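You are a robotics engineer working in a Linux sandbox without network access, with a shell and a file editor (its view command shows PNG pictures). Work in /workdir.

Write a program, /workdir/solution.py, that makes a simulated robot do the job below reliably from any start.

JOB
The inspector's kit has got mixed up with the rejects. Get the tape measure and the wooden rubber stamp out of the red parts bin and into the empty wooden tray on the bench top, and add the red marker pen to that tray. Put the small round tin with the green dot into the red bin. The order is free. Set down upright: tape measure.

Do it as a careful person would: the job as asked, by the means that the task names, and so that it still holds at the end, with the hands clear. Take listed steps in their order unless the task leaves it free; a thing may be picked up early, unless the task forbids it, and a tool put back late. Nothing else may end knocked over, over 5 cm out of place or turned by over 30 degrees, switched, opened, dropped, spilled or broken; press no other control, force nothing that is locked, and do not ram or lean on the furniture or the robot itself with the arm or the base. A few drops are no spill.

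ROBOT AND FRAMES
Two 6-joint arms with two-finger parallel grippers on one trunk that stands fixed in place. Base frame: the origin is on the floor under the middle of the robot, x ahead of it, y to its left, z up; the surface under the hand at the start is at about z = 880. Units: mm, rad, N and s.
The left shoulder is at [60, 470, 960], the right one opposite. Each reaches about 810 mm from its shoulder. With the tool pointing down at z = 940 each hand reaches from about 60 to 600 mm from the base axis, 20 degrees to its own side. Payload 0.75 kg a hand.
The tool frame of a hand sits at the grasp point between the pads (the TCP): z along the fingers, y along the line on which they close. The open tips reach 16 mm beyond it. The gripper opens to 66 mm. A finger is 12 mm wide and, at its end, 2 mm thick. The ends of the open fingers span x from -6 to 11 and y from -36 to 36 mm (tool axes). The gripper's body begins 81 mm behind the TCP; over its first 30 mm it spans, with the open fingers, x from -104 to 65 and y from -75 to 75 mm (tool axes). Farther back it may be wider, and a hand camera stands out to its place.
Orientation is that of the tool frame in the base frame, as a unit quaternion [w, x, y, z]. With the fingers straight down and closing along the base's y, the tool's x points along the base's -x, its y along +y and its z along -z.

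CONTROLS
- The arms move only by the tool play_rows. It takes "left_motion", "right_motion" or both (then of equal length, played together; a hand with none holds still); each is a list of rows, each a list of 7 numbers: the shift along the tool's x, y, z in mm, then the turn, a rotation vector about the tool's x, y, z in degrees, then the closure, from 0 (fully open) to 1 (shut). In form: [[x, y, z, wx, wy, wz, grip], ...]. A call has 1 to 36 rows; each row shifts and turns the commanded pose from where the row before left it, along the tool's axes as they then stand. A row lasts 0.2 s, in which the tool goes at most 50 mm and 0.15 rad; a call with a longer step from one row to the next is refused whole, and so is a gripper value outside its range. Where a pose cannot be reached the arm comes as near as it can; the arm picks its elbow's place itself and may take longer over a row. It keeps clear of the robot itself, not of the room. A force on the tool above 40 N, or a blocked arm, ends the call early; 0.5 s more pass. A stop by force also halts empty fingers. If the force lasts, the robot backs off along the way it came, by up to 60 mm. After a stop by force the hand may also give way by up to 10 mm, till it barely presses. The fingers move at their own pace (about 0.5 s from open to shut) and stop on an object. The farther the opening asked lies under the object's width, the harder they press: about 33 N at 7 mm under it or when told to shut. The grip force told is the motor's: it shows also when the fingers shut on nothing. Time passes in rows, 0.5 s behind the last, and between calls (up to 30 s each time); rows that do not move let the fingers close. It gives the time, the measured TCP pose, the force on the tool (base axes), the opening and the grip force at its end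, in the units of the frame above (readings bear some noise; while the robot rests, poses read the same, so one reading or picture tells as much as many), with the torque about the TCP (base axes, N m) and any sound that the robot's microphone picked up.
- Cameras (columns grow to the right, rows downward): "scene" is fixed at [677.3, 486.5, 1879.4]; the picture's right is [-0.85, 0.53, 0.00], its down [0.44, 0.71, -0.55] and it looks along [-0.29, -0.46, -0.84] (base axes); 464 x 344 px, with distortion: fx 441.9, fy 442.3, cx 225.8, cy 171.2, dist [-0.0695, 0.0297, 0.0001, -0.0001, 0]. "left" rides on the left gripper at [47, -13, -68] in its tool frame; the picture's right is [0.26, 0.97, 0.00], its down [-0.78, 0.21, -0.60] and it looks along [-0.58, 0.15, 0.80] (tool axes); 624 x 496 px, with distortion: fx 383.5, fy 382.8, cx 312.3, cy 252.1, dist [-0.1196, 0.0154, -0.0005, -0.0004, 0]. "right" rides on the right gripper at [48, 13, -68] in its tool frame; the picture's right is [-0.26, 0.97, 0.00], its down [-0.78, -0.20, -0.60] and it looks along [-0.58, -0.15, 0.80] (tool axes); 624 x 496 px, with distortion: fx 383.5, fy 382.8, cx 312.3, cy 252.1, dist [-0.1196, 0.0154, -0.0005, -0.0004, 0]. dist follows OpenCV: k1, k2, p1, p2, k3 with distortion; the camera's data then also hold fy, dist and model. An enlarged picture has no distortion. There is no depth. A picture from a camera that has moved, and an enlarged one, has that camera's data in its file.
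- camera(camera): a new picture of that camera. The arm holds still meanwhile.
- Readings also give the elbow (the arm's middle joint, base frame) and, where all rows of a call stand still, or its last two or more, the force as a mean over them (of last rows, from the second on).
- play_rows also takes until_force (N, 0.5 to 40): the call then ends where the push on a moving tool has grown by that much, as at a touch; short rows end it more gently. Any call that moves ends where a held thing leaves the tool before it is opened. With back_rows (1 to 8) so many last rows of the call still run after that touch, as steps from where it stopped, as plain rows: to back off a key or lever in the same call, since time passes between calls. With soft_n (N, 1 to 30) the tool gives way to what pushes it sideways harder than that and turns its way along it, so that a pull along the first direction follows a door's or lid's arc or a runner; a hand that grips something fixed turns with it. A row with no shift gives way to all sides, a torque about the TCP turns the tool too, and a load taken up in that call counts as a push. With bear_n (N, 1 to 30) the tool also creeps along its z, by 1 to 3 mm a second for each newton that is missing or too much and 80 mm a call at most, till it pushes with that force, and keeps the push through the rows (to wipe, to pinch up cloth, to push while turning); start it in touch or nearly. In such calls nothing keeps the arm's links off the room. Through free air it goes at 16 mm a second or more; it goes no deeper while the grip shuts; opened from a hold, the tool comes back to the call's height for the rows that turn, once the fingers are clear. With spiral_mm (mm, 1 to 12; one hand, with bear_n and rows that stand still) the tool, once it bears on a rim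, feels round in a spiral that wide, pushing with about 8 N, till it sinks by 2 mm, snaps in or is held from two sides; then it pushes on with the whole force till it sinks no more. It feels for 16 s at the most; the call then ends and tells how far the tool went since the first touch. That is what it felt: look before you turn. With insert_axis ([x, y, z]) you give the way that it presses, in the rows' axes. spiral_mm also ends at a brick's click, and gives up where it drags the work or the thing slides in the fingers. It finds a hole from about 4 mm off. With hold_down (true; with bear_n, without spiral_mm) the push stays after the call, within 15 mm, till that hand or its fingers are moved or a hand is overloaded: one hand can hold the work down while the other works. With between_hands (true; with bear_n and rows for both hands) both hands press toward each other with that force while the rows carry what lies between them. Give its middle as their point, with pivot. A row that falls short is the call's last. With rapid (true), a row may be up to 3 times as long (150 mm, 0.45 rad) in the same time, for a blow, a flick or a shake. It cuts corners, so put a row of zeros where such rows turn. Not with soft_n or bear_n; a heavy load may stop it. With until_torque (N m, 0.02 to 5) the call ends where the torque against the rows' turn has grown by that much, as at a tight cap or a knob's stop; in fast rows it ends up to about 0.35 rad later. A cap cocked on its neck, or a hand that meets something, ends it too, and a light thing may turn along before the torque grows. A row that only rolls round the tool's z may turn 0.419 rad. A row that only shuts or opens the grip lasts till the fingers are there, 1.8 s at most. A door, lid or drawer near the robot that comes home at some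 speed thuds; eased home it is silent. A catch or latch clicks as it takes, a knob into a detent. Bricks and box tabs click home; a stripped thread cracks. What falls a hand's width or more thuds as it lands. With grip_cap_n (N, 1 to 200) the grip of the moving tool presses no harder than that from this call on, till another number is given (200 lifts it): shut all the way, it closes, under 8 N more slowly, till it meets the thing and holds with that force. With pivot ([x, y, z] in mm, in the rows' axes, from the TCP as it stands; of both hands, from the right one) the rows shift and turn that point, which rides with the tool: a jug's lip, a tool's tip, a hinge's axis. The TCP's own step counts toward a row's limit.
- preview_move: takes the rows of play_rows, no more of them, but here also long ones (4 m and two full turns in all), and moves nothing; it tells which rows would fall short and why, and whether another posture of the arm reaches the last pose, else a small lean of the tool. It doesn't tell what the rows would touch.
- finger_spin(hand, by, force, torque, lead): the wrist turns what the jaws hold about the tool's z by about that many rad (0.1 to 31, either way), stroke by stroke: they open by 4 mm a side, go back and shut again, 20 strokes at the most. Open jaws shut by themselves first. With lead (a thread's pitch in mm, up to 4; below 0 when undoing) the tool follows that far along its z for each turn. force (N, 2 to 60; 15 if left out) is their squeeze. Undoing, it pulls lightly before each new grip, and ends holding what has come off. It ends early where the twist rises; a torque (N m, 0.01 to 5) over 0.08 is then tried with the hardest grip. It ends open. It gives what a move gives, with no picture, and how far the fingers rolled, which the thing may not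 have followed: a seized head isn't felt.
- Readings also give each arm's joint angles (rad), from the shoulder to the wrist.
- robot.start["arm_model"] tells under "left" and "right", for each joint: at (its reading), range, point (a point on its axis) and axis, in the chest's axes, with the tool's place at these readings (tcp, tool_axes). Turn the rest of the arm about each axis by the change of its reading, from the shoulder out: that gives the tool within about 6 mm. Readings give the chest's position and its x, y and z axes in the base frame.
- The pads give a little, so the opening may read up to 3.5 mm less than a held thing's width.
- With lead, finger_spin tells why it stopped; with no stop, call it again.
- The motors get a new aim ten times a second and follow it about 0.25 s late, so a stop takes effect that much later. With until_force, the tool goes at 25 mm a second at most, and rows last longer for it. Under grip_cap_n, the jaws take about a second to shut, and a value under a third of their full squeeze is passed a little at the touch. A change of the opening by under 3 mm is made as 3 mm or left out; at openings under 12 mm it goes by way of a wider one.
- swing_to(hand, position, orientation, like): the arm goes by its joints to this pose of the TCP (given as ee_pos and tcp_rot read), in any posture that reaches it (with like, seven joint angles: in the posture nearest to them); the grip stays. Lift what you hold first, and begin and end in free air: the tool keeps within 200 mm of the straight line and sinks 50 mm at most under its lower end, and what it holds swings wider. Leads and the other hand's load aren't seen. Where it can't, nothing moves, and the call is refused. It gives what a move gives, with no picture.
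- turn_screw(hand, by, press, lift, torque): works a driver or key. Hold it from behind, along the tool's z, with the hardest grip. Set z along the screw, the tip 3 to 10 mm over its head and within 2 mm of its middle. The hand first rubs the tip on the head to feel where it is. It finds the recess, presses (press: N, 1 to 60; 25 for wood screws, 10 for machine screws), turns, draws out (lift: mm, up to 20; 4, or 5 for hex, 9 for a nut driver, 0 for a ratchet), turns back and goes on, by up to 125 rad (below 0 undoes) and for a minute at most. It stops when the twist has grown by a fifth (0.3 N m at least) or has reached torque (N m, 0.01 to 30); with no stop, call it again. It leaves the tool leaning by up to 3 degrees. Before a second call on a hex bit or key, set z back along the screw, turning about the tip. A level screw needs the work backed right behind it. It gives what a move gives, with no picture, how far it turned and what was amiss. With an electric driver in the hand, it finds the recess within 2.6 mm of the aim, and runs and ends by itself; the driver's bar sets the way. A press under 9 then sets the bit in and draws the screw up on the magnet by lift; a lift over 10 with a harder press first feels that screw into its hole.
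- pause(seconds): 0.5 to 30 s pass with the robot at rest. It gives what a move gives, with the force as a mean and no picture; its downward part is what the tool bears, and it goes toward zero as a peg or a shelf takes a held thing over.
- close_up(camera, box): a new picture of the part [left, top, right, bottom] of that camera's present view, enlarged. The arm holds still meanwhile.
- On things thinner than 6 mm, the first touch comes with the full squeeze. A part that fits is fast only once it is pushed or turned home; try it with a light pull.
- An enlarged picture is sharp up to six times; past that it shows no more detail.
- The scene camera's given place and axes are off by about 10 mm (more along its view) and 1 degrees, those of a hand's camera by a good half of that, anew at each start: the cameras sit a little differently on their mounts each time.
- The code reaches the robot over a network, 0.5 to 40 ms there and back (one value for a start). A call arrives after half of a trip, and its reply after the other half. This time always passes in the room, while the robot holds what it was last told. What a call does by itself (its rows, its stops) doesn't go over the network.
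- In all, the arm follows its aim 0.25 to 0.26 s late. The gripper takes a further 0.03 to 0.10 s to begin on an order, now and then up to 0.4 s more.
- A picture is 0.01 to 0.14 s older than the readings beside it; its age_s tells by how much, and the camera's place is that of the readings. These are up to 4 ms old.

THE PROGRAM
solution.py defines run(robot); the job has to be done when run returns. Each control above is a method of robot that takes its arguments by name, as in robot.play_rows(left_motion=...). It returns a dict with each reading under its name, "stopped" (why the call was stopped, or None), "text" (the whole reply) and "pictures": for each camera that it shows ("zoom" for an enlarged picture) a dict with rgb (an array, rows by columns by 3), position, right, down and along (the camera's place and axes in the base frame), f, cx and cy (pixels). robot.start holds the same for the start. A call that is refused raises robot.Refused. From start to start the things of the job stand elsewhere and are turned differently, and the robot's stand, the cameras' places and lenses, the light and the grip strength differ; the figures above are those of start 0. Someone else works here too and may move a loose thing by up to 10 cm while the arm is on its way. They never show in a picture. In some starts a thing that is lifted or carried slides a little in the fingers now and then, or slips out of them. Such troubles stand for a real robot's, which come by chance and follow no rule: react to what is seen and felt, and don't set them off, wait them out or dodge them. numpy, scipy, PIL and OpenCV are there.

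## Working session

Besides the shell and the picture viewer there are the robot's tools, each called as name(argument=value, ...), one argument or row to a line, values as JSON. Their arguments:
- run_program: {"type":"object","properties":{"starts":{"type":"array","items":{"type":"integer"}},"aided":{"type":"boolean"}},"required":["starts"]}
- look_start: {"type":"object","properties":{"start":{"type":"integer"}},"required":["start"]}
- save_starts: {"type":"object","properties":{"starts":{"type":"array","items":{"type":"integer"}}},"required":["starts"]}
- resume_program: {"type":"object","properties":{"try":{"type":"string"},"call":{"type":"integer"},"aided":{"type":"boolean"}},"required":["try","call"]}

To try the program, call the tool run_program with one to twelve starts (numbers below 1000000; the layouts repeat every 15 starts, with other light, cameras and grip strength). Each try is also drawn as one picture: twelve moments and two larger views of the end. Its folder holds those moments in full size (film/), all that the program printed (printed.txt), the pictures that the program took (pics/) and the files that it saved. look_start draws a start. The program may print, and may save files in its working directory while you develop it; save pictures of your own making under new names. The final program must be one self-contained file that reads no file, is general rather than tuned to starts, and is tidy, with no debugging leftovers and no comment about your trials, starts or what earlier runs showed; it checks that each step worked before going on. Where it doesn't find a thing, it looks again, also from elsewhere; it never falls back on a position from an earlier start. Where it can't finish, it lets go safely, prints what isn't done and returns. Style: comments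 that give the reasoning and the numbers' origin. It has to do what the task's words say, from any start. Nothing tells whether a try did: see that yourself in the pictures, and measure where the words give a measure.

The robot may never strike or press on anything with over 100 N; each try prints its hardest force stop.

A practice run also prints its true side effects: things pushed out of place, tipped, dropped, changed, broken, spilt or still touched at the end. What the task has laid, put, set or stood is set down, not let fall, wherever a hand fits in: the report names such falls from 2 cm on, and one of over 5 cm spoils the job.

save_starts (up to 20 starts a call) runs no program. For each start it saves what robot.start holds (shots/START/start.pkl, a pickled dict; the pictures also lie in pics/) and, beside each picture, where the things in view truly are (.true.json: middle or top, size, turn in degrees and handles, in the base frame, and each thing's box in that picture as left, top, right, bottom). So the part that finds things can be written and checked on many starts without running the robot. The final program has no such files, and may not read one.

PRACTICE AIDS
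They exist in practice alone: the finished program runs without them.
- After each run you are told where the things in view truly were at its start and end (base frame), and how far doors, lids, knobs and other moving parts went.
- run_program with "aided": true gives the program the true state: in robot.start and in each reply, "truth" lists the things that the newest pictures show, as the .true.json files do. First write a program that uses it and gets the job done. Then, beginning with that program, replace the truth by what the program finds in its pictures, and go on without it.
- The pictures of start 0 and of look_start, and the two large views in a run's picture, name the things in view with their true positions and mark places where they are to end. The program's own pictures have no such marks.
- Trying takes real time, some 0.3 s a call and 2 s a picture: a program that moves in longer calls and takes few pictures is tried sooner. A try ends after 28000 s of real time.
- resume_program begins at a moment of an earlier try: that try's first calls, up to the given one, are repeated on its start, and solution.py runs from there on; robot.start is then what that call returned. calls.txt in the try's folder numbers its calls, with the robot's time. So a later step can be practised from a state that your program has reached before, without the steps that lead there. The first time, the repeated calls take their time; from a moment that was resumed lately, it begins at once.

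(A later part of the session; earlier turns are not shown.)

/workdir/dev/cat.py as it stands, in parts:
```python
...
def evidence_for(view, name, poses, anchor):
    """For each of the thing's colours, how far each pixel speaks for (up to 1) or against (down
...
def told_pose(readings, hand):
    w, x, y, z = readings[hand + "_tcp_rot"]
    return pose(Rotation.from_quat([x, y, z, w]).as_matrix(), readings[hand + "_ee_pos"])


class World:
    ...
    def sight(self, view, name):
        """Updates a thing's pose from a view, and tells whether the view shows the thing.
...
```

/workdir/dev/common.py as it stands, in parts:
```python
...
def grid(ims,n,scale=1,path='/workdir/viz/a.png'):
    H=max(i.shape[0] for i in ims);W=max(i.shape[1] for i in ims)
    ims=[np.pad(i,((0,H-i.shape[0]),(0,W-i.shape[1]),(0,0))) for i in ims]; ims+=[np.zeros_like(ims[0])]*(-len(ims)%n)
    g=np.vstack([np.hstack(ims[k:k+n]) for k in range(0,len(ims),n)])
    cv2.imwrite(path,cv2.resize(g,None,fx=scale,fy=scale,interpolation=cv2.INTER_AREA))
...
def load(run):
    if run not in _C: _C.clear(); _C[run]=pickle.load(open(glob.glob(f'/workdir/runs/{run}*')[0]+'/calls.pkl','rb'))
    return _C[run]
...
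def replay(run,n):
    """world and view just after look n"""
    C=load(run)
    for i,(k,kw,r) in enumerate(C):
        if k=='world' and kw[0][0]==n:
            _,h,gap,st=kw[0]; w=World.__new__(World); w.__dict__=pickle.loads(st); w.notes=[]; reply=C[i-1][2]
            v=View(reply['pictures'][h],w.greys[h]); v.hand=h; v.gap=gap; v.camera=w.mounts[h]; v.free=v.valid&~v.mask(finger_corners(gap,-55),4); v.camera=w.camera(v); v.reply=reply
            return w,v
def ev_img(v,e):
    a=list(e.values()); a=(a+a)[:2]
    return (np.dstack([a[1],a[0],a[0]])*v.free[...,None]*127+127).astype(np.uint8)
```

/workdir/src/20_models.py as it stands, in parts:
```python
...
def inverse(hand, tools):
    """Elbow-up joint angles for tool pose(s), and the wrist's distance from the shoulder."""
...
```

```bash
cd /workdir; cat > dev/a7.py <<'E'
import sys; sys.path.insert(0,'dev')
from common import *
for run in ['010_start0','010_start3','010_start10','010_start14']:
    C=[c for c in load(run) if c[0]!='world']
    print(run)
    last=-9
    for n,(k,kw,r) in enumerate(C):
        if k=='play_rows' and r['stopped']:
            h='left' if 'left_motion' in kw else 'right'
            for m in range(max(n-2,last+1),n+2):
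                k2,kw2,r2=C[m]
                if k2!='play_rows': continue
                t=told_pose(r2,h); q,reach=inverse(h,t)
                rows=kw2.get(h+'_motion')
                print(' ',m,h[0],'STOP' if r2['stopped'] else '    ',t[:3,3].round(0),'F',r2[h+'_contact_force'],'M',r2[h+'_moment'],'q',np.round(r2[h+'_joint angles'],2),'reach',round(reach), 'rows',len(rows) if rows else None, np.round(rows[0],1) if rows else '')
                last=m
E
python3 dev/a7.py
```

```text
010_start0
  77 l      [391. -66. 943.] F [-16.1, 23.1, -5.2] M [-0.42, -0.15, 0.11] q [0.96 0.86 0.   0.64 0.18 1.31 2.54] reach 591 rows 2 [0.  0.  0.  0.  0.  0.  0.4]
  78 l      [392. -68. 995.] F [7.9, -13.6, -1.8] M [0.01, 0.04, 0.01] q [0.96 0.85 0.   0.51 0.18 1.4  2.56] reach 599 rows 10 [  8.3  -0.6 -20.7   0.9   1.6   0.3   0.4]
  79 l STOP [392. -69. 998.] F [12.3, -18.9, 8.4] M [0.43, 0.18, -0.04] q [0.96 0.84 0.   0.52 0.18 1.4  2.56] reach 599 rows 2 [0. 0. 0. 0. 0. 0. 0.]
  80 l      [392. -69. 998.] F [11.5, -16.8, 6.6] M [0.44, 0.16, -0.02] q [0.96 0.84 0.   0.52 0.18 1.4  2.56] reach 599 rows 2 [0. 0. 0. 0. 0. 0. 0.]
  81 l      [392. -69. 997.] F [11.0, -15.8, 7.5] M [0.43, 0.2, -0.02] q [0.96 0.84 0.   0.52 0.18 1.4  2.56] reach 599 rows None 
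  82 l      [392. -68. 997.] F [9.1, -14.7, 5.4] M [0.31, 0.16, -0.04] q [0.96 0.84 0.   0.52 0.18 1.4  2.56] reach 598 rows 2 [0. 0. 0. 0. 0. 0. 0.]
  83 l STOP [ 393.  -69. 1007.] F [4.1, -4.6, 5.1] M [0.07, 0.16, -0.09] q [0.96 0.82 0.   0.54 0.19 1.37 2.55] reach 597 rows 6 [  7.1  -0.3 -16.4   0.8   1.8   0.4   0. ]
  84 l      [ 393.  -69. 1007.] F [2.1, -2.0, 4.5] M [0.08, 0.15, -0.11] q [0.96 0.82 0.   0.54 0.19 1.37 2.55] reach 597 rows 2 [0. 0. 0. 0. 0. 0. 0.]
  86 l      [ 392.  -69. 1006.] F [1.3, -1.6, 3.2] M [0.06, 0.11, -0.09] q [0.96 0.82 0.   0.54 0.19 1.37 2.55] reach 597 rows 2 [0. 0. 0. 0. 0. 0. 0.]
  87 l      [ 394.  -71. 1030.] F [14.8, -20.3, 3.7] M [0.36, 0.27, -0.06] q [0.96 0.8  0.   0.51 0.19 1.37 2.55] reach 598 rows 4 [ 10.3  -1.4 -20.5   1.2   2.3   0.5   0. ]
  88 l STOP [ 392.  -69. 1045.] F [8.5, -12.5, 6.6] M [0.39, 0.14, -0.06] q [0.96 0.76 0.   0.53 0.2  1.36 2.55] reach 597 rows 2 [  2.7  -0.9 -12.3   0.4   0.9   0.1   0. ]
  89 l      [ 392.  -69. 1044.] F [7.5, -11.1, 6.4] M [0.39, 0.08, -0.01] q [0.96 0.76 0.   0.53 0.2  1.36 2.55] reach 598 rows 2 [0. 0. 0. 0. 0. 0. 0.]
  116 l      [308. 223. 947.] F [3.5, -4.1, 23.3] M [0.24, 0.62, 0.09] q [ 0.86  0.01  0.    1.95 -0.14  1.14 -2.21] reach 387 rows 5 [-0.3  0.3  3.5 -0.   0.   0.   1. ]
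  117 l      [308. 222. 947.] F [5.1, -2.1, 36.9] M [0.36, 0.47, 0.16] q [ 0.86  0.01  0.    1.96 -0.15  1.13 -2.21] reach 386 rows 2 [-5.7  1.   8.3  0.5 -0.8  0.2  1. ]
  118 l STOP [308. 222. 947.] F [0.3, -0.7, -0.1] M [0.03, -0.12, 0.03] q [ 0.86  0.01  0.    1.96 -0.15  1.12 -2.2 ] reach 385 rows 2 [-4.5 -0.7  8.2  1.  -1.1  0.2  1. ]
  119 l      [309. 222. 947.] F [1.1, 0.6, -0.7] M [-0.15, -0.05, -0.01] q [ 0.86  0.01  0.    1.96 -0.16  1.12 -2.2 ] reach 386 rows 2 [0. 0. 0. 0. 0. 0. 0.]
010_start3
  68 l      [357. -92. 952.] F [-1.3, 1.9, -3.8] M [-0.31, -0.23, 0.03] q [1.02 0.82 0.   0.7  0.2  1.23 2.6 ] reach 587 rows 2 [0.  0.  0.  0.  0.  0.  0.4]
  69 l      [ 356.  -93. 1007.] F [-2.5, 5.5, -9.7] M [-0.35, -0.1, 0.06] q [1.02 0.81 0.   0.56 0.2  1.34 2.62] reach 596 rows 10 [ 5.2 -0.4 -9.4  0.3  0.7 -0.1  0.4]
  70 l STOP [ 356.  -93. 1012.] F [-4.5, 6.8, -2.2] M [0.11, -0.07, 0.02] q [1.02 0.8  0.   0.56 0.2  1.34 2.63] reach 596 rows 2 [0. 0. 0. 0. 0. 0. 0.]
  71 l      [ 356.  -92. 1000.] F [15.9, -27.3, 7.7] M [0.37, 0.12, -0.05] q [1.02 0.8  0.   0.6  0.2  1.32 2.63] reach 594 rows 2 [0. 0. 0. 0. 0. 0. 0.]
  72 l      [ 356.  -92. 1000.] F [16.0, -26.0, 6.9] M [0.38, 0.09, -0.01] q [1.02 0.8  0.   0.6  0.2  1.32 2.63] reach 594 rows None 
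  73 l      [ 356.  -92. 1000.] F [13.9, -24.1, 6.1] M [0.33, 0.1, -0.02] q [1.02 0.8  0.   0.6  0.2  1.32 2.63] reach 594 rows None 
  74 l STOP [ 354.  -91. 1008.] F [-17.0, 28.4, -10.3] M [-0.34, -0.07, 0.02] q [1.02 0.77 0.   0.63 0.21 1.3  2.62] reach 592 rows 11 [  8.5  -0.9 -19.1   0.9   2.3   0.3   0. ]
  75 l      [ 354.  -91. 1008.] F [-17.4, 28.3, -9.4] M [-0.35, -0.1, 0.01] q [1.02 0.77 0.   0.63 0.21 1.3  2.62] reach 592 rows 2 [0. 0. 0. 0. 0. 0. 0.]
  102 r      [378.  71. 962.] F [-16.7, -26.4, -8.9] M [0.34, -0.18, 0.0] q [0.99 0.86 0.   0.58 0.15 1.38 2.44] reach 595 rows 5 [-3.4 -1.   8.1  0.8 -1.1  0.3  1. ]
  104 r STOP [378.  70. 966.] F [-17.5, -26.3, -9.8] M [0.31, -0.09, -0.03] q [0.99 0.84 0.   0.61 0.15 1.36 2.44] reach 593 rows 11 [  8.7   0.8 -24.3  -1.4   2.3  -0.5   1. ]
  105 r      [378.  70. 964.] F [-16.6, -26.2, -8.2] M [0.32, -0.14, -0.02] q [0.99 0.84 0.   0.61 0.15 1.36 2.44] reach 592 rows None 
  145 r      [381.  71. 972.] F [-17.5, -28.5, -10.1] M [0.34, -0.15, -0.02] q [0.99 0.87 0.   0.54 0.15 1.4  2.45] reach 597 rows 5 [-4.4 -1.   8.1  0.8 -1.4  0.2  1. ]
  147 r STOP [380.  70. 971.] F [-18.6, -28.1, -10.5] M [0.35, -0.12, -0.04] q [0.99 0.85 0.   0.58 0.15 1.38 2.44] reach 595 rows 10 [  8.6   1.1 -24.7  -1.5   2.4  -0.5   1. ]
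  148 r      [380.  71. 970.] F [-17.3, -26.9, -10.1] M [0.36, -0.18, 0.01] q [0.99 0.85 0.   0.57 0.15 1.38 2.45] reach 596 rows None 
  186 r      [383.  66. 972.] F [-17.3, -26.8, -9.6] M [0.35, -0.18, -0.05] q [0.98 0.84 0.   0.59 0.14 1.38 2.43] reach 594 rows 5 [-1.8  0.4  5.2  0.5 -0.9  0.4  1. ]
  188 r STOP [382.  66. 982.] F [-15.6, -23.4, -10.0] M [0.35, -0.12, -0.03] q [0.98 0.82 0.   0.61 0.15 1.36 2.43] reach 593 rows 10 [  8.4   1.3 -24.8  -1.4   2.3  -0.2   1. ]
  189 r      [382.  66. 980.] F [-16.3, -23.4, -8.1] M [0.32, -0.18, -0.01] q [0.98 0.82 0.   0.61 0.15 1.37 2.43] reach 593 rows None 
010_start10
  97 r      [382.  60. 944.] F [-14.2, -20.3, -0.5] M [0.43, -0.24, -0.07] q [0.95 0.87 0.   0.62 0.23 1.38 2.52] reach 592 rows 2 [0. 0. 0. 0. 0. 0. 1.]
  98 r STOP [383.  60. 954.] F [7.5, 11.1, 4.0] M [-0.33, 0.28, 0.07] q [0.95 0.86 0.   0.6  0.22 1.4  2.55] reach 593 rows 5 [ 3.5  0.7 -8.7 -0.3  0.1 -0.2  1. ]
  99 r      [383.  60. 954.] F [7.6, 10.3, 3.5] M [-0.32, 0.24, 0.06] q [0.95 0.86 0.   0.6  0.22 1.4  2.55] reach 593 rows None 
010_start14
  159 l      [ 301.  -42. 1101.] F [-11.8, 25.1, -16.8] M [-0.22, -0.15, -0.02] q [1.09 0.57 0.   0.65 0.12 1.55 2.36] reach 591 rows 30 [-4.4 -6.  -5.  -0.5 -1.3 -5.8  1. ]
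  160 l      [ 300.  -47. 1030.] F [-10.5, 17.7, 17.7] M [0.23, -0.14, 0.08] q [1.09 0.72 0.   0.58 0.13 1.65 2.37] reach 595 rows 9 [-7.5  3.8 16.7 -2.  -2.  -0.4  1. ]
  161 l STOP [ 302.  -48. 1028.] F [-9.7, 22.5, -13.1] M [-0.23, -0.13, 0.07] q [1.09 0.72 0.   0.59 0.13 1.64 2.37] reach 594 rows 3 [-8.5 -2.  24.1 -1.9 -2.5 -0.5  1. ]
  162 l      [ 301.  -48. 1028.] F [-4.3, 10.2, -4.2] M [-0.02, 0.05, 0.03] q [1.09 0.72 0.   0.59 0.13 1.64 2.37] reach 595 rows 2 [0. 0. 0. 0. 0. 0. 0.]
```

```bash
cd /workdir; for s in 3; do grep -v TEXT runs/010_start$s/trace.txt | cut -c1-190 | sed 's/(the readings are.*//' | awk 'NR<140'; done
```

```text
[1]    TRUTH tape [380.0, 70.0, 917.0] -90.0 1 884.0
[1]    TRUTH stamp [465.0, 70.0, 923.0] -90.0 0 884.0
[1]    TRUTH pen [496.0, -314.0, 889.0] -75.0 0 880.0
[1]    TRUTH tin [304.0, 302.0, 887.0] -57.0 0 880.0
[1]    TRUTH bin [420.0, 70.0, 942.0] -90.0 0 880.0
[2] move left [ 320.  430. 1150.] yaw-75 lean0 side0 err [-0.  -0.8  1.3] 0.3deg calls 1 gap 66.1 F [13. -1. 12.]
[3] look left [ 317.   424.9 1152.3] yaw-75 lean2 side-1 gap 66.1 n=146 med=0.23 bin [437.9  76.1] 4
[3]    sight pen [ 532.2 -294.5  889. ] -67 tilt 0 0.54 [-0.   0.7  0.3]
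[3]    missing stamp
[3]    missing tape
[3]    sight tin [308.5 299.  887. ] 7 tilt 0 1.0 [ 0.   0.6 -0. ]
[4]    TRUTH tray [420.0, -130.0, 893.0] -90.0 0 880.0
[5] move right [ 320. -450. 1150.] yaw75 lean0 side0 err [ 1.4 -0.2 -0.4] 0.3deg calls 1 gap 66.1 F [12.  1. 10.]
[6] look right [ 318.6 -445.3 1146.7] yaw70 lean1 side3 gap 66.1 n=262 med=0.23 bin [417.8  70.6] 1 tray [ 419.7 -128.1] 1
[6]    missing stamp
[6]    missing tape
[8] move left [ 327.8   90.6 1140. ] yaw-0 lean1 side-2 err [-0.4 -0.3  2.1] 0.7deg calls 1 gap 66.1 F [-0. -1.  3.]
[9] look left [ 332.6   91.7 1140.4] yaw-1 lean1 side-3 gap 66.1 n=145 med=0.77 bin [416.2  70.5] 1 tray [ 417.2 -128. ] 0
[9]    sight stamp [464.4  70.7 923. ] 94 tilt 0 0.0 [-0.1  0.  -0.6]
[9]    sight tape [377.8  71.  917.5] -87 tilt 0 0.12 [-0.1  0.1 -0.1]
[9]    sight tin [299. 303. 887.] 7 tilt 0 1.0 [ 0.   0.9 -0. ]
[9] === PICK pen right
[10] opening right 66.0 -> 66.1 0.1
[11] move left [ 332.6   91.7 1150. ] yaw-1 lean2 side-4 err [-0.1  1.2  1. ] 0.5deg calls 1 gap 66.1 F [ 4. -6.  3.]
[13] move left [ 320.  430. 1150.] yaw-75 lean0 side0 err [-0.7  0.3 -1.4] 0.1deg calls 1 gap 66.1 F [-9.  0. -9.]
[15] move right [ 534.9 -300.9  954. ] yaw-67 lean0 side0 err [-1.5 -2.3  1. ] 0.2deg calls 1 gap 66.1 F [2. 0. 7.]
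[16] look right [ 533.4 -303.2  955. ] yaw-67 lean0 side0 gap 66.1 n=0 med=0.00 bin [416.2  70.5] 1 tray [ 417.2 -128. ] 0
[16] SETBACK pick the marker pen is not where it was
[17] opening left 66.0 -> 66.1 0.0
[18] opening right 66.0 -> 66.1 0.0
[18] === PICK pen right
[19] opening right 66.0 -> 66.1 0.2
[21] move right [ 534.9 -300.9  954. ] yaw-67 lean0 side0 err [ 0.1  0.  -1.1] 0.4deg calls 1 gap 66.1 F [15.  5.  3.]
[22] look right [ 535.  -300.9  952.9] yaw-67 lean0 side-0 gap 66.1 n=0 med=0.00 bin [416.2  70.5] 1 tray [ 417.2 -128. ] 0
[22] SETBACK pick the marker pen is not where it was
[23] opening left 66.0 -> 66.1 0.0
[24] opening right 66.0 -> 66.1 0.1
[24] === PICK pen right
[25] opening right 66.0 -> 66.1 0.1
[27] move right [ 534.9 -300.9  954. ] yaw-67 lean0 side0 err [0.6 0.4 0.2] 0.2deg calls 1 gap 66.1 F [-6. -2. -6.]
[28] look right [ 535.5 -300.5  954.2] yaw-67 lean-0 side0 gap 66.1 n=0 med=0.00 bin [416.2  70.5] 1 tray [ 417.2 -128. ] 0
[28] SETBACK pick the marker pen is not where it was
[29] opening left 66.0 -> 66.1 0.1
[30] opening right 66.0 -> 66.1 0.0
[30] === PICK pen right
[31] opening right 66.0 -> 66.1 0.1
[33] move right [ 534.9 -300.9  954. ] yaw-67 lean0 side0 err [-0.9 -1.4 -1.6] 0.5deg calls 1 gap 66.1 F [17.  7.  2.]
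[34] look right [ 534.  -302.3  952.4] yaw-67 lean0 side-0 gap 66.1 n=0 med=0.00 bin [416.2  70.5] 1 tray [ 417.2 -128. ] 0
[34] SETBACK pick the marker pen is not where it was
[35] opening left 66.0 -> 66.1 0.0
[36] opening right 66.0 -> 66.1 0.2
[36] === PICK stamp left
[37] opening left 66.0 -> 66.1 0.1
[38] move right [ 533.7 -302.6 1150. ] yaw-67 lean1 side14 err [-1.7  0.3  3.8] 0.3deg calls 1 gap 66.1 F [-24.  -9. -17.]
[40] move right [ 320. -450. 1150.] yaw75 lean0 side0 err [-1.5 -1.2 -0.2] 0.2deg calls 1 gap 66.1 F [-7.  1. -9.]
[44] move left [ 456.1   70.1 1005.3] yaw-176 lean-25 side0 err [ 0.4 -0.6  0.5] 0.3deg calls 3 gap 66.1 F [-7. 12. -9.]
[45] look left [ 456.6   70.  1005.4] yaw-176 lean-25 side-0 gap 66.1 n=16 med=0.04 bin [416.4  69.7] 1 tray [ 417.2 -128.6] 0
[45]    sight stamp [463.4  70.2 923. ] 91 tilt 0 1.0 [-0.1  1.   0.5]
[47] move left [ 455.1   70.  1005.3] yaw-179 lean-25 side0 err [-0.7 -1.  -0.7] 0.4deg calls 2 gap 66.1 F [-2.  2. -9.]
[50] move left [455.1  70.  962.3] yaw-179 lean-25 side0 err [-0.1 -0.2 -1.5] 0.3deg calls 3 gap 66.1 F [-15.  18.  -4.]
[54] move left [455.1  70.  950.3] yaw-179 lean-25 side0 err [ 0.8  0.6 -1.7] 0.2deg calls 4 gap 66.1 F [ 3. -3. -2.]
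[55] look left [455.9  70.7 948.6] yaw-179 lean-25 side-0 gap 66.1 n=0 med=0.00 bin [416.4  69.7] 1 tray [ 417.2 -128.6] 0
[55]    sight stamp [463.4  69.7 923. ] 93 tilt 0 1.0 [-0.2  0.8  0.3]
[56] opening left 0 -> 26.6 25.9
[56] === PUT stamp left
[57]    TRUTH stamp [464.0, 71.0, 938.0] -90.0 1 899.0
[57] move left [455.8  70.6 974.2] yaw-179 lean-25 side-0 err [-0.4  0.7 -9.9] 1.0deg calls 1 gap 26.6 F [ 0.  0. -9.]
[58] look left [455.5  71.3 964.3] yaw-179 lean-25 side-1 gap 26.6 n=0 med=0.00 bin [416.4  69.7] 1 tray [ 417.2 -128.6] 0
[59]    TRUTH stamp [463.0, 72.0, 1094.0] -90.0 4 1053.0
[60]    TRUTH stamp [466.0, 70.0, 1086.0] -90.0 4 1045.0
[60] move left [ 455.5   71.3 1110.3] yaw-179 lean-28 side2 err [0.1 0.  0.9] 0.4deg calls 2 gap 26.6 F [-14.  20. -12.]
[61]    TRUTH stamp [391.0, -62.0, 1088.0] 113.0 41 1036.0
[62]    TRUTH stamp [362.0, -102.0, 1085.0] 180.0 17 1039.0
[63]    TRUTH stamp [361.0, -95.0, 966.0] 179.0 2 926.0
[63] move left [357.  -87.9 990.3] yaw90 lean-26 side-1 err [1.9 0.  1.3] 0.4deg calls 1 gap 26.6 F [-13.  23.  -5.]
[64] look left [357.8 -88.  991.4] yaw90 lean-26 side-1 gap 26.6 n=108 med=0.15 bin [415.6  70.4] 0 tray [ 417.5 -129.9] 0
[65]    TRUTH stamp [360.0, -93.0, 943.0] 179.0 0 903.0
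[65] move left [357.  -87.9 967.3] yaw90 lean-25 side0 err [-0.4  0.8  0.8] 0.3deg calls 1 gap 26.6 F [  5. -10.   7.]
[66]    TRUTH stamp [359.0, -95.0, 928.0] 179.0 0 889.0
[66]    TRUTH tray [420.0, -131.0, 893.0] -90.0 0 880.0
[66] move left [357.  -87.9 953.3] yaw90 lean-25 side0 err [-1.  -0.6  0. ] 0.4deg calls 1 gap 26.6 F [ 18. -30.   8.]
[67] look left [356.2 -88.2 953.6] yaw90 lean-25 side0 gap 26.6 n=117 med=0.13 bin [415.6  70.5] 0 tray [ 417.5 -130.4] 0
[68] opening left 42.6 -> 42.7 0.1
[69] move left [ 356.   -88.  1018.6] yaw90 lean-29 side-2 err [-1.1 -1.  -9.6] 1.2deg calls 1 gap 42.7 F [ -2.   6. -10.]
[70] STOPPED stopped in row 2 (left hand): the force on the tool passed its limit at 40 N 
[70] SETBACK set_opening stopped in row 2 (left hand): the force on the tool passed its limit at 40 N 
[71] opening left 66.0 -> 65.5 0.0
[72] opening right 66.0 -> 66.1 0.1
[72] === PICK tape right
[73] opening right 66.0 -> 66.1 0.0
[74] STOPPED stopped in row 3 (left hand): the force on the tool passed its limit at 40 N 
[74] SETBACK move stopped in row 3 (left hand): the force on the tool passed its limit at 40 N 
[75] opening left 66.0 -> 65.5 0.1
[76] opening right 66.0 -> 66.1 0.1
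[76] === PICK tape right
[77] opening right 66.0 -> 66.1 0.0
[80] move left [ 353.  -87. 1150.] yaw92 lean-44 side-9 err [-1.1  0.   4.7] 0.6deg calls 3 gap 65.5 F [ 16. -25.  12.]
[83] move left [ 320.  430. 1150.] yaw-75 lean0 side0 err [-1.3 -0.6 -1.4] 0.4deg calls 1 gap 65.5 F [-11.   4. -12.]
[86] move right [378.1  65.3 997. ] yaw-87 lean-24 side3 err [ 1.2 -0.7  0.8] 0.6deg calls 1 gap 66.1 F [ -7. -11.   0.]
[87] look right [ 376.4   61.1 1006.7] yaw-88 lean-24 side2 gap 66.1 n=91 med=0.35 bin [412.7  68.8] -0 tray [ 413. -132.] 0
[87]    sight tape [372.2  68.  917.5] -90 tilt 0 1.0 [-0.2  0.9  1. ]
[88] move right [372.1  62.3 997. ] yaw-90 lean-22 side1 err [ 0.7  0.2 -1.2] 0.3deg calls 1 gap 66.1 F [-3. -5.  2.]
[89] look right [373.   62.6 995.9] yaw-90 lean-22 side1 gap 66.1 n=65 med=0.51 bin [413.   68.9] -0 tray [ 413.2 -131.8] 0
[89]    sight tape [372.7  68.5 917.5] -90 tilt 0 1.0 [-0.1  0.9  1. ]
[94] move right [372.7  62.8 997. ] yaw-90 lean-22 side1 err [-1.4 -0.   5.7] 0.3deg calls 5 gap 66.1 F [ -6. -10.  -1.]
[97] move right [372.7  62.8 954. ] yaw-90 lean-20 side0 err [0.2 0.7 1.4] 0.2deg calls 3 gap 66.1 F [ 9. 14.  5.]
[99] move right [372.7  62.8 942. ] yaw-90 lean-20 side0 err [0.5 0.2 1.2] 0.1deg calls 2 gap 66.1 F [-1. -3. -5.]
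[100] look right [373.1  63.  943.2] yaw-90 lean-20 side-0 gap 66.1 n=5 med=0.39 bin [413.   68.7] -0 tray [ 413.1 -131.9] 0
[100]    sight tape [372.6  68.5 917.5] -92 tilt 0 1.0 [-0.2  0.9  1. ]
[101]    TRUTH tape [381.0, 70.0, 918.0] -90.0 0 884.0
[101] opening right 0 -> 31.5 25.7
[101] === PUT tape right
[102]    TRUTH tape [381.0, 69.0, 939.0] -89.0 1 905.0
[102] move right [373.1  63.4 968.6] yaw-90 lean-20 side0 err [-0.7 -0.9 -3.7] 0.6deg calls 1 gap 31.5 F [-17. -26.  -9.]
[103] look right [372.5  62.6 965.1] yaw-90 lean-20 side0 gap 31.5 n=37 med=0.27 bin [413.1  68.9] -1 tray [ 413.2 -131.7] 0
[104] STOPPED stopped in row 3 (right hand): the force on the tool passed its limit at 40 N 
[104]    TRUTH tape [380.0, 68.0, 943.0] -90.0 0 909.0
[104] SETBACK move stopped in row 3 (right hand): the force on the tool passed its limit at 40 N 
[105]    TRUTH tape [380.0, 68.0, 941.0] -90.0 1 907.0
[105] opening left 66.0 -> 65.5 0.0
[106]    TRUTH tape [383.0, 68.0, 918.0] -89.0 1 884.0
[106] opening right 66.0 -> 65.5 0.1
[107]    TRUTH tape [384.0, 68.0, 917.0] -89.0 1 884.0
[108] move right [ 371.8   61.7 1150. ] yaw-92 lean-40 side12 err [ 0.7 -0.5  0.9] 0.2deg calls 2 gap 65.5 F [-2. -1. -8.]
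[111] move right [ 320. -450. 1150.] yaw75 lean0 side0 err [-0.8  1.1  0.6] 0.5deg calls 1 gap 65.5 F [-1. -1.  2.]
[113] move left [ 320.  430. 1150.] yaw-75 lean0 side0 err [-0.1 -0.1  0.1] 0.1deg calls 1 gap 65.5 F [-5. -0. -3.]
[114] look left [ 319.9  430.  1149.8] yaw-75 lean0 side0 gap 65.5 n=183 med=0.27 bin [412.9  69. ] -0 tray [ 413.  -131.7] -0
[114]    missing tape
[116] move right [ 320. -450. 1150.] yaw75 lean0 side0 err [ 0.1  0.5 -0.6] 0.2deg calls 1 gap 65.5 F [11.  1.  8.]
[117] look right [ 319.6 -449.7 1148.9] yaw75 lean-0 side0 gap 65.5 n=228 med=0.30 bin [412.5  68.6] -0 tray [ 412.1 -131.5] -0
[117]    missing tape
[119] move left [ 322.5   88.6 1140. ] yaw-0 lean1 side-1 err [ 0.3 -0.   2.7] 0.8deg calls 1 gap 65.5 F [-9. 12. -9.]
[120] look left [ 322.7   88.7 1143.2] yaw0 lean1 side-2 gap 65.5 n=168 med=0.39 bin [412.7  69. ] -0 tray [ 412.1 -131.8] -0
[120]    sight tape [377.6  67.7 917.5] -87 tilt 0 0.05 [-0.2  0.7  0. ]
[120] === PICK tape right
[121] opening right 66.0 -> 65.5 0.1
[123] move left [ 322.7   88.7 1150. ] yaw0 lean2 side-3 err [ 0.6  0.2 -1.7] 0.2deg calls 2 gap 65.5 F [ 11. -17.  11.]
[125] move left [ 320.  430. 1150.] yaw-75 lean0 side0 err [-1.7  0.5  0.6] 0.4deg calls 1 gap 65.5 F [2. 1. 9.]
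[129] move right [377.9  61.9 997. ] yaw-87 lean-23 side2 err [-0.3  0.5 -2. ] 0.3deg calls 2 gap 65.5 F [-16. -22.  -5.]
```

```bash
cd /workdir; for s in 1 2 10 14; do echo "######## $s"; grep -v TEXT runs/010_start$s/trace.txt | grep -E "TRUTH|===|SETBACK|opening .* 0 ->|missing|Error" | cut -c1-110 | sed 's/(the readings are.*//; s/ \+/ /g; s/\.0\b//g' | awk 'NR<75' | paste - - | column -t -s $'\t' | cut -c1-170; done
```

```text
######## 1
######## 2
######## 10
######## 14bash: column: command not found
bash: column: command not found
bash: column: command not found
bash: column: command not found
```

```bash
cd /workdir; for s in 1 2 10 14; do echo; echo "######## $s"; grep -v TEXT runs/010_start$s/trace.txt | grep -E "TRUTH|===|SETBACK|opening .* 0 ->|missing|Error" | cut -c1-110 | sed 's/(the readings are.*//; s/ \+/ /g; s/\.0\b//g; s/TRUTH //; s/,//g' | awk 'NR<80' | tr '\n' ';'; done
```

```text
######## 1
[1] tape [430 120 917] -90 1 884;[1] stamp [515 120 923] -90 0 884;[1] pen [409 -300 889] 69 0 880;[1] tin [434 305 887] -132 0 880;[1] bin [470 120 942] -90 0 880;[3] missing pen;[3] missing stamp;[3] missing tape;[3] missing tin;[6] missing stamp;[6] missing tape;[6] missing tin;[7] tray [399 -90 893] 89 0 880;[9] === PICK pen right;[23] pen [408 -300 889] 69 1 880;[23] opening right 0 -> 15.7 32.4;[23] === PUT pen right;[24] pen [408 -299 909] 69 2 899;[26] pen [407 -299 954] 69 2 944;[27] pen [384 -115 957] 178 2 947;[28] pen [385 -114 935] 178 2 925;[30] pen [386 -113 910] 178 2 901;[31] pen [386 -115 898] 178 2 889;[32] pen [386 -115 898] 178 2 888;[34] pen [386 -115 898] 178 0 889;[37] === PICK stamp left;[46] missing stamp;[46] SETBACK pick the rubber stamp is not where it was;[52] missing stamp;[55] missing stamp;[58] === PICK stamp left;[75] stamp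 [515 119 924] -90 2 884;[75] opening left 0 -> 26.6 32.2;[75] === PUT stamp left;[76] stamp [514 120 943] -90 2 903;[78] stamp [512 121 1092] -90 4 1051;[79] stamp [515 118 1081] -89 4 1040;[80] stamp [424 -21 1087] 117 37 1035;[81] stamp [390 -63 1088] -175 17 1042;[82] stamp [386 -58 962] -176 2 922;[84] stamp [385 -59 930] -176 1 890;[85] stamp [385 -59 940] -177 1 900;[86] stamp [384 -58 929] -177 2 889;[87] stamp [386 -58 934] -176 2 894;[88] stamp [386 -59 928] -177 1 889;[90] stamp [386 -59 928] -177 0 889;[93] === PICK tape left;[114] opening left 0 -> 31.6 32.1;[114] === PUT tape left;[115] tape [428 121 935] -90 1 901;[117] tape [437 116 1065] -91 15 1023;[118] tape [434 115 1076] -91 17 1033;[119] tape [310 -69 1085] 88 13 1043;[120] tape [309 -67 953] 89 1 918;[122] tape [309 -68 929] 89 1 895;[122] pen [386 -115 898] 179 0 889;[123] tape [309 -68 929] 88 1 894;[124] tape [308 -68 931] 88 1 897;[125] tape [308 -67 923] 88 1 889;[125] pen [386 -115 898] 179 1 889;[126] tape [309 -67 923] 89 1 889;[126] pen [386 -115 898] 179 0 889;[127] tape [309 -67 923] 88 1 889;[129] tape [309 -68 922] 88 0 889;[132] missing tape;[138] missing tape;[141] missing tape;[144] missing tape;[151] missing tape;[158] missing tape;[164] missing tape;
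######## 2
[1] tape [380 120 917] -90 1 884;[1] stamp [465 120 923] -90 0 884;[1] pen [305 -327 889] -4 0 880;[1] tin [329 369 887] -78 0 880;[1] bin [420 120 942] -90 0 880;[3] missing stamp;[3] missing tape;[6] missing stamp;[6] missing tape;[7] tray [395 -69 893] 76 0 880;[9] === PICK pen right;
######## 10
[1] tape [380 70 917] -90 1 884;[1] stamp [465 70 923] -90 0 884;[1] pen [363 -269 889] -179 0 880;[1] tin [369 200 887] -163 0 880;[1] bin [420 70 942] -90 0 880;[3] missing pen;[3] missing stamp;[3] missing tape;[3] missing tin;[4] tray [420 -130 893] -90 0 880;[6] missing stamp;[6] missing tape;[6] missing tin;[9] === PICK pen right;[15] pen [362 -336 890] -179 98 878;[16] pen [362 -341 890] -179 127 875;[16] SETBACK pick the marker pen is not where it was;[17] pen [362 -366 889] -180 179 879;[18] === PICK pen right;[22] SETBACK pick the marker pen is not where it was;[24] === PICK pen right;[28] SETBACK pick the marker pen is not where it was;[30] === PICK pen right;[34] SETBACK pick the marker pen is not where it was;[36] === PICK stamp left;[51] stamp [465 69 924] -90 2 884;[51] opening left 0 -> 26.5 32.4;[51] === PUT stamp left;[52] stamp [465 70 941] -90 2 901;[54] stamp [465 70 1089] -90 3 1049;[55] stamp [464 71 1078] -89 2 1039;[56] stamp [396 -66 1090] 112 41 1038;[57] stamp [370 -105 1088] 180 17 1042;[58] stamp [365 -99 961] 178 2 921;[60] stamp [361 -101 937] 179 1 898;[61] stamp [360 -101 936] 179 1 897;[62] stamp [361 -101 935] 179 1 896;[63] stamp [361 -103 943] 179 0 904;[64] stamp [361 -100 935] 179 1 896;[65] stamp [360 -102 928] 179 0 889;[69] stamp [361 -102 928] 179 0 889;[72] === PICK tape right;[97] tape [381 69 918] -90 1 884;[97] opening right 0 -> 31.6 31.9;[97] === PUT tape right;[98] tape [382 70 928] -91 0 895;[98] SETBACK move stopped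 in row 5 (right hand): the force on the tool passed its limit at 40 N (the readings ;[99] tape [382 69 928] -91 0 894;[100] tape [382 69 917] -91 1 884;[108] missing tape;[111] missing tape;[114] === PICK tape left;[127] tape [381 70 918] -91 0 884;[127] opening left 0 -> 31.6 31.5;[127] === PUT tape left;[128] tape [382 70 940] -91 0 906;[130] tape [384 68 1074] -92 10 1034;[131] tape [385 66 1061] -91 9 1023;[132] tape [384 66 1069] -91 9 1029;[133] tape [304 220 1072] -89 1 1038;[134] tape [307 220 951] -89 1 917;[135] tape [306 220 948] -89 1 914;[137] tape [304 220 925] -89 0 892;[138] tape [305 219 914] -90 0 880;[139] tape [305 219 913] -89 0 880;[140] tape [305 219 913] -89 1 880;[145] === PICK tape left;[149] missing tape;[149] SETBACK pick the tape measure is not where it was;[155] === PICK tape left;[159] SETBACK pick the tape measure has moved;[161] === PICK tin left;[166] missing tin;[166] SETBACK pick the tin is not where it was;[172] === PICK tin left;[183] tin [369 200 887] -164 0 880;[183] opening left 0 -> 50.3 31.8;[183] === PUT tin left;[184] tin [368 201 905] -163 1 898;
######## 14
[1] tape [380 70 917] -90 1 884;[1] stamp [465 70 923] -90 0 884;[1] pen [314 -380 889] 32 0 880;[1] tin [343 364 887] -27 0 880;[1] tray [377 -188 893] -68 0 880;[1] bin [420 70 942] -90 0 880;[3] missing pen;[3] missing stamp;[3] missing tape;[3] missing tin;[6] missing stamp;[6] missing tape;[6] missing tin;[9] missing tin;[15] missing tin;[21] === PICK pen right;[34] pen [314 -380 889] 32 2 880;[34] opening right 0 -> 15.6 30.2;[34] === PUT pen right;[35] pen [313 -379 914] 32 2 904;[37] pen [313 -379 953] 31 2 943;[38] pen [389 -211 952] 21 1 942;[39] pen [389 -210 933] 21 1 924;[41] pen [388 -211 911] 21 1 902;[42] pen [389 -210 898] 21 1 889;[43] pen [389 -210 898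] 21 1 888;[44] pen [389 -210 898] 21 2 888;[46] pen [389 -210 898] 21 0 889;[49] === PICK stamp left;[60] missing stamp;[60] SETBACK pick the rubber stamp is not where it was;[67] missing stamp;[70] missing stamp;[73] === PICK stamp left;[90] stamp [465 70 924] -90 1 884;[90] opening left 0 -> 26.5 30.5;[90] === PUT stamp left;[91] stamp [465 70 954] -90 1 914;[93] stamp [470 60 1072] -92 17 1025;[94] stamp [332 -34 1077] 130 21 1029;[95] stamp [307 -55 1077] 173 17 1031;[96] stamp [304 -49 953] 176 1 913;[98] stamp [305 -48 925] 176 1 885;[99] stamp [305 -46 919] 176 2 880;[100] stamp [305 -47 924] 176 1 884;[101] stamp [305 -48 928] 176 1 889;[102] stamp [304 -47 919] 176 0 880;[104] stamp [304 -48 919] 176 0 880;[106] stamp [305 -47 919] 176 0 880;[109] missing stamp;[113] missing stamp;[116] === PICK stamp right;[120] missing stamp;[120] SETBACK pick the rubber stamp is not where it was;[128] missing stamp;[131] === PICK stamp right;[135] missing stamp;[135] SETBACK pick the rubber stamp is not where it was;[137] === PICK tape left;[155] tape [380 70 917] -90 0 884;[155] opening left 0 -> 31.6 30;[155] === PUT tape left;[156] tape [380 71 938] -90 0 904;[158] tape [381 66 1072] -91 10 1032;[159] tape [305 -56 1064] 74 18 1020;[160] tape [303 -53 993] 75 4 957;[160] stamp [305 -46 919] 176 2 880;[161] tape [303 -54 992] 76 2 958;[161] stamp [305 -47 919] 176 0 880;[161] SETBACK move stopped in row 2 (left hand): the force on the tool passed its limit at 40 N (the readings ;[162] tape [304 -54 991] 76 1 958;[168] === PICK tape right;[172] missing tape;[172] SETBACK pick the tape measure is not where it was;[180] === PICK tape right;[185] missing tape;[185] SETBACK pick the tape measure is not where it was;[193] === PICK tape right;[197] missing tape;
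```

```bash
cd /workdir; cat > dev/ov2.py <<'E'
import sys,cv2,numpy as np,glob
ims=[]
for a in sys.argv[1:]:
    run,ns=a.split(':'); d=glob.glob(f'/workdir/runs/{run}')[0]
    ims+=[cv2.imread(f'{d}/ov/{int(n):04d}.jpg') for n in ns.split(',')]
n=min(len(ims),3 if len(ims)<=9 else 4)
ims+=[np.zeros_like(ims[0])]*(-len(ims)%n)
g=np.vstack([np.hstack(ims[k:k+n]) for k in range(0,len(ims),n)]); sc=min(1,1500/g.shape[1])
cv2.imwrite('/workdir/viz/a.png',cv2.resize(g,None,fx=sc,fy=sc,interpolation=cv2.INTER_AREA))
E
python3 dev/ov2.py 010_start1:46,132 010_start10:149,166 010_start14:60,109,120,172 010_start0:129
```

```text
(no output)
```

View /workdir/viz/a.png

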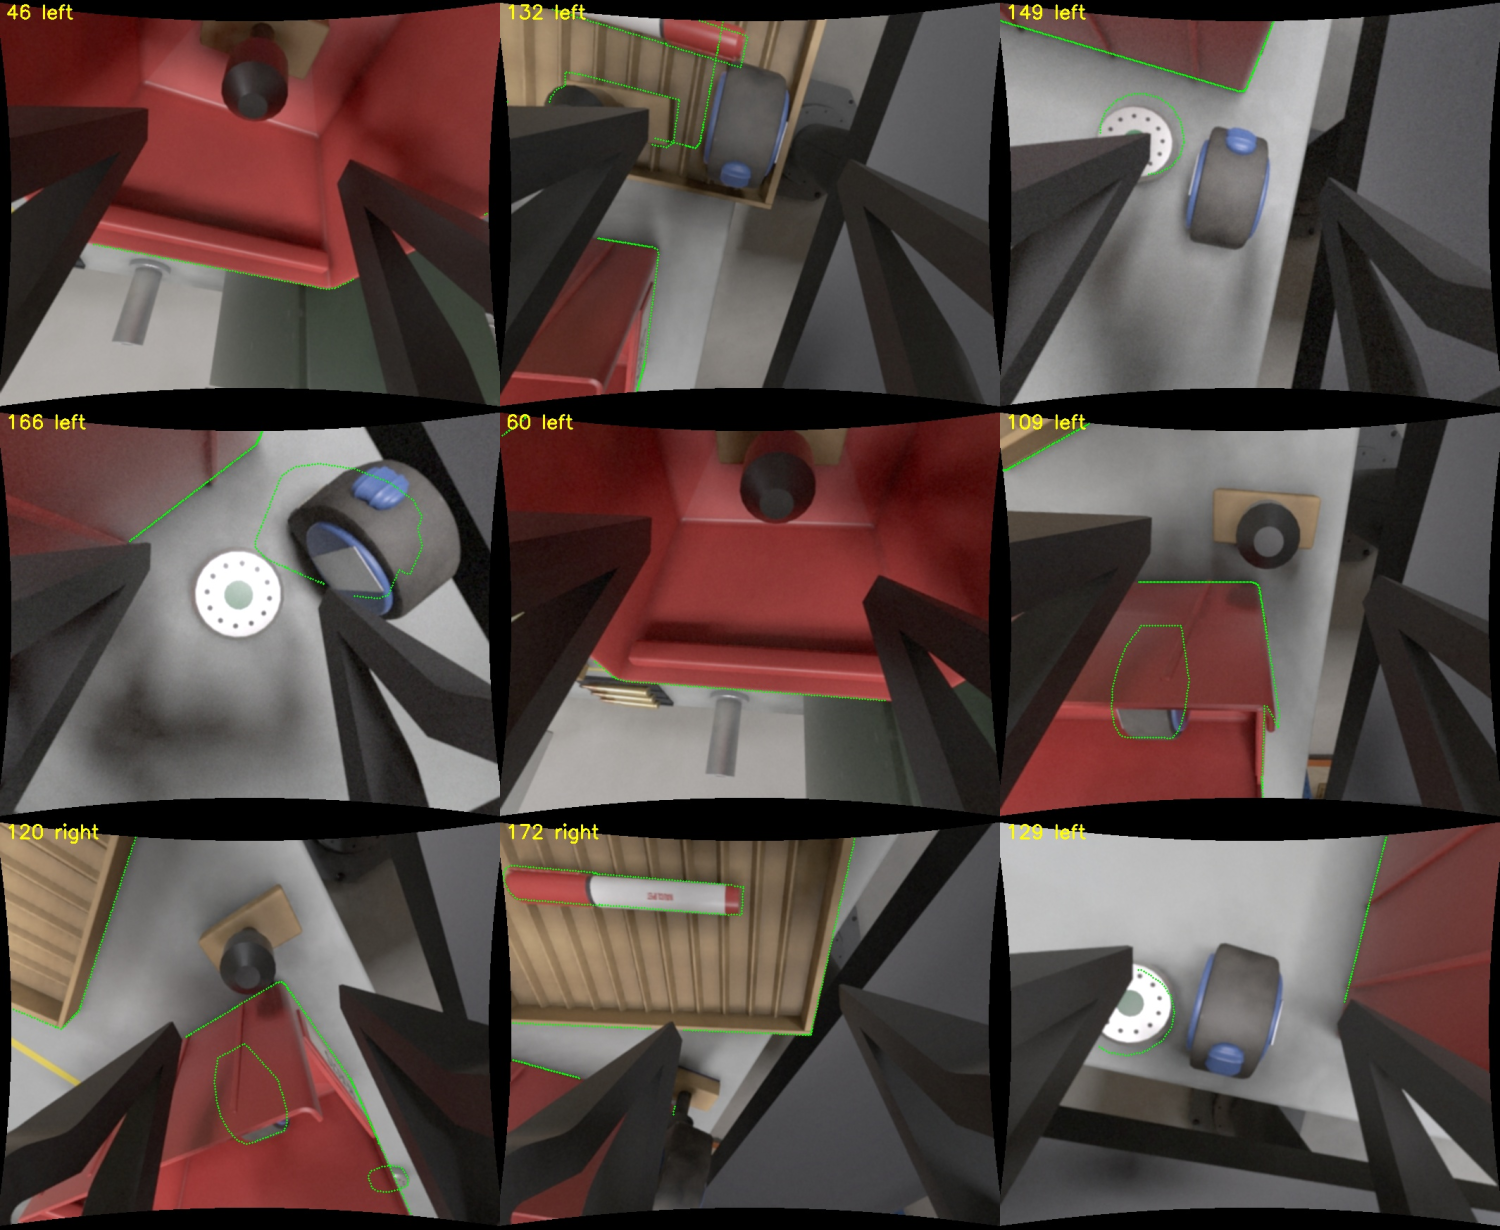

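```bash
cd /workdir; cat > dev/t10.py <<'E'
import sys; sys.path.insert(0,'dev')
from common import *
ims=[]
for run,n,name in [('010_start1/',46,'stamp'),('010_start10',149,'tape'),('010_start10',166,'tin'),('010_start14',60,'stamp'),('010_start14',120,'stamp'),('010_start0',129,'tape')]:
    w,v=replay(run,n); e=evidence_for(v,name,w.poses,w.anchor)
    w.sight(v,name); print(run,n,name); [print('   ',x) for x in w.notes]
    ims.append(ev_img(v,e))
grid(ims,3,0.7)
E
python3 dev/t10.py
```

```text
Traceback (most recent call last):
  File "/workdir/dev/t10.py", line 5, in <module>
    w,v=replay(run,n); e=evidence_for(v,name,w.poses,w.anchor)
        ~~~~~~^^^^^^^
  File "/workdir/dev/common.py", line 28, in replay
    C=load(run)
  File "/workdir/dev/common.py", line 23, in load
    if run not in _C: _C.clear(); _C[run]=pickle.load(open(glob.glob(f'/workdir/runs/{run}*')[0]+'/calls.pkl','rb'))
                                                      ~~~~^^^^^^^^^^^^^^^^^^^^^^^^^^^^^^^^^^^^^^^^^^^^^^^^^^^^^^^^^
FileNotFoundError: [Errno 2] No such file or directory: '/workdir/runs/010_start1/film/calls.pkl'
```

View /workdir/viz/a.png

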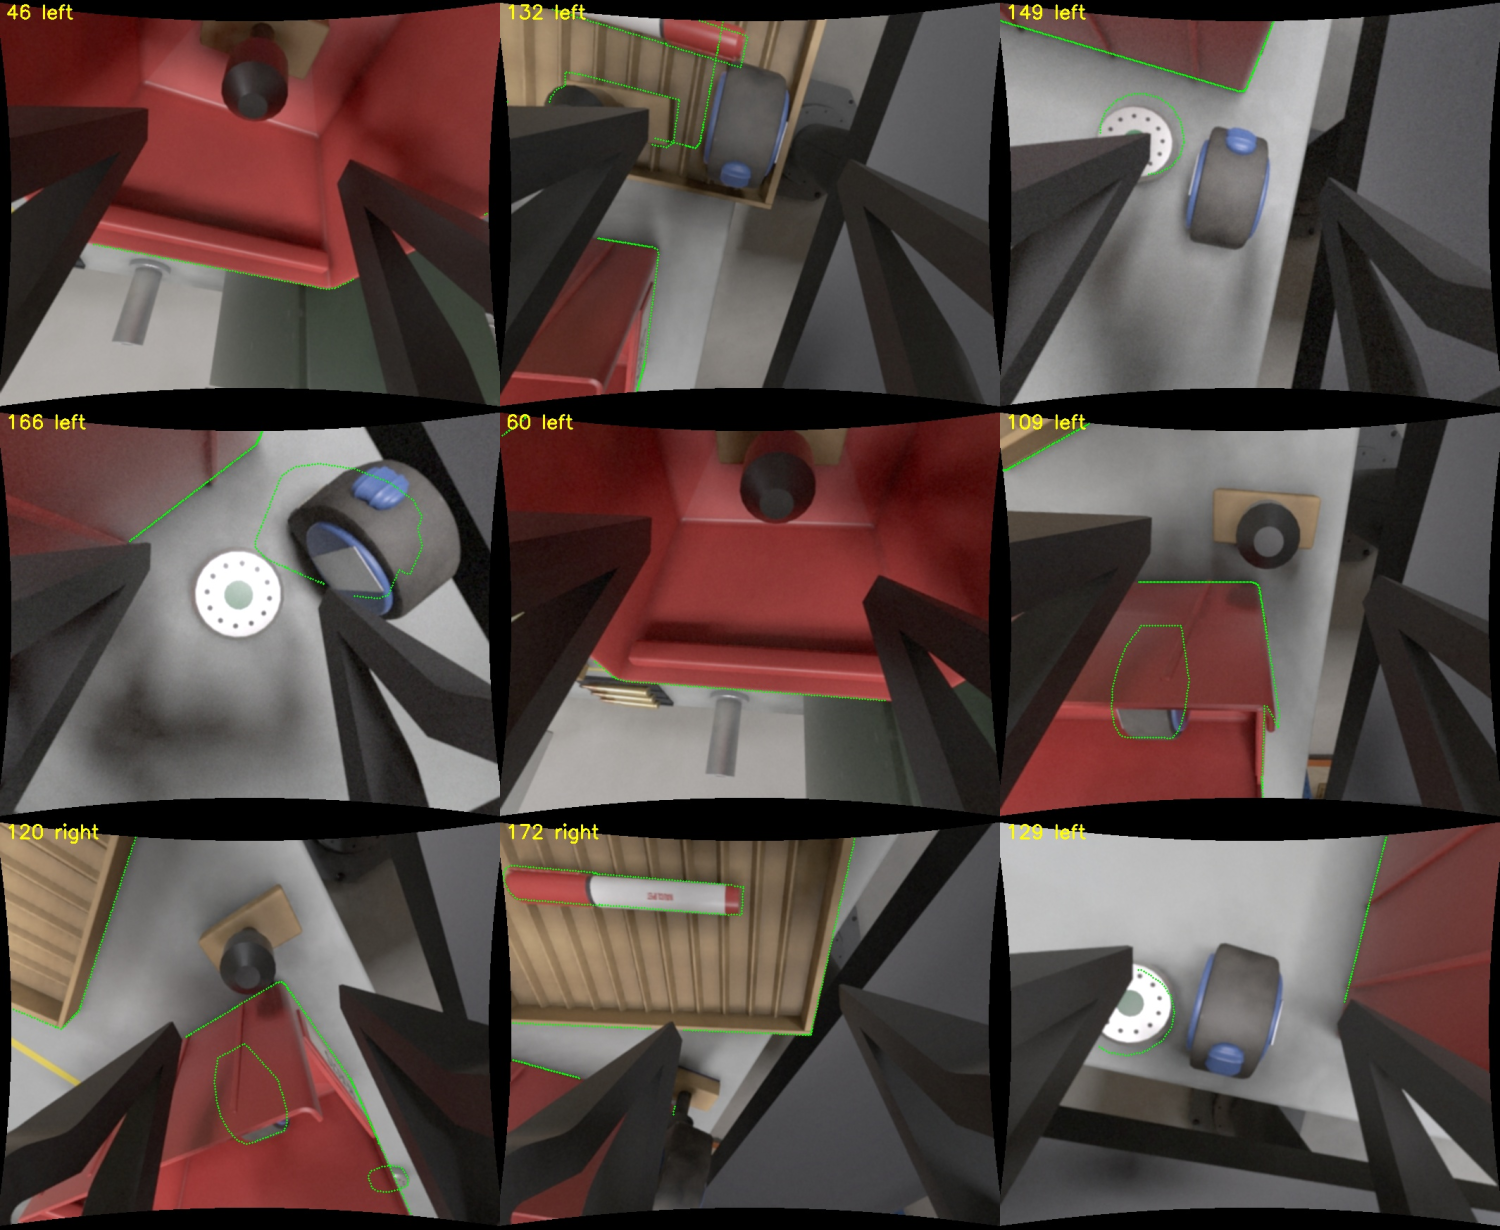

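```bash
cd /workdir; sed -i "s#glob.glob(f'/workdir/runs/{run}\*')\[0\]+'/calls.pkl'#f'/workdir/runs/{run}/calls.pkl'#" dev/common.py; sed -i "s#010_start1/#010_start1#" dev/t10.py; python3 dev/t10.py
```

```text
010_start1 46 stamp
    ('stamp', 'track', array([506., 127.]), np.False_, np.float64(1.0), array([-0.03,  0.22,  0.79]))
    ('stamp', array([505., 126.]), 8060, np.False_, np.float64(1.0), array([-0.06,  0.23,  0.82]))
    ('stamp', array([505., 126.]), 8014, np.False_, np.float64(1.0), array([-0.06,  0.22,  0.83]))
010_start10 149 tape
    ('tape', 'track', array([302., 222.]), np.False_, np.float64(1.0), array([-0.22,  0.32,  0.99]))
    ('tape', array([302., 222.]), 4767, np.False_, np.float64(1.0), array([-0.29,  0.32,  0.99]))
    ('tape', array([336., 375.]), 1374, np.False_, np.float64(0.19), array([-0.09,  0.31, -0.47]))
    ('tape', array([220., 232.]), 477, np.False_, np.float64(0.23), array([-0.12,  0.21, -0.2 ]))
    ('tape', array([349., 110.]), 0, np.False_, np.float64(0.0), array([0., 0., 0.]))
    ('tape', array([476., 111.]), 0, np.False_, np.float64(0.0), array([0., 0., 0.]))
010_start10 166 tin
    ('tin', 'track', array([366., 205.]), np.False_, np.float64(1.0), array([ 0.  , -0.47, -0.  ]))
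010_start14 60 stamp
    ('stamp', 'track', array([464.,  75.]), np.False_, np.float64(0.94), array([-0.03,  0.24,  0.77]))
    ('stamp', array([464.,  74.]), 6354, np.False_, np.float64(0.95), array([-0.05,  0.25,  0.78]))
    ('stamp', array([596.,  96.]), 0, np.False_, np.float64(0.0), array([0., 0., 0.]))
010_start14 120 stamp
    ('stamp', 'track', array([307., -45.]), np.False_, np.float64(1.0), array([-0.03,  0.21,  0.77]))
    ('stamp', array([336.,  53.]), 340, np.False_, np.float64(0.0), array([-0.09, -0.51,  0.85]))
    ('stamp', array([307., -45.]), 7081, np.False_, np.float64(1.0), array([-0.03,  0.22,  0.77]))
    ('stamp', array([307., -45.]), 7026, np.False_, np.float64(1.0), array([-0.03,  0.22,  0.76]))
    ('stamp', array([233., -90.]), 0, np.False_, np.float64(0.0), array([0., 0., 0.]))
    ('stamp', array([ 306., -135.]), 0, np.False_, np.float64(0.0), array([0., 0., 0.]))
010_start0 129 tape
    ('tape', 'track', array([310., 223.]), np.False_, np.float64(1.0), array([-0.16,  0.38,  0.99]))
    ('tape', array([311., 228.]), 6242, np.False_, np.float64(1.0), array([-0.25,  0.35,  0.58]))
    ('tape', array([310., 228.]), 6314, np.False_, np.float64(1.0), array([-0.24,  0.35,  0.57]))
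    ('tape', array([276., 319.]), 0, np.False_, np.float64(0.0), array([0., 0., 0.]))
    ('tape', array([326., 115.]), 0, np.False_, np.float64(0.0), array([0., 0., 0.]))
    ('tape', array([469., 110.]), 0, np.False_, np.float64(0.0), array([0., 0., 0.]))
```

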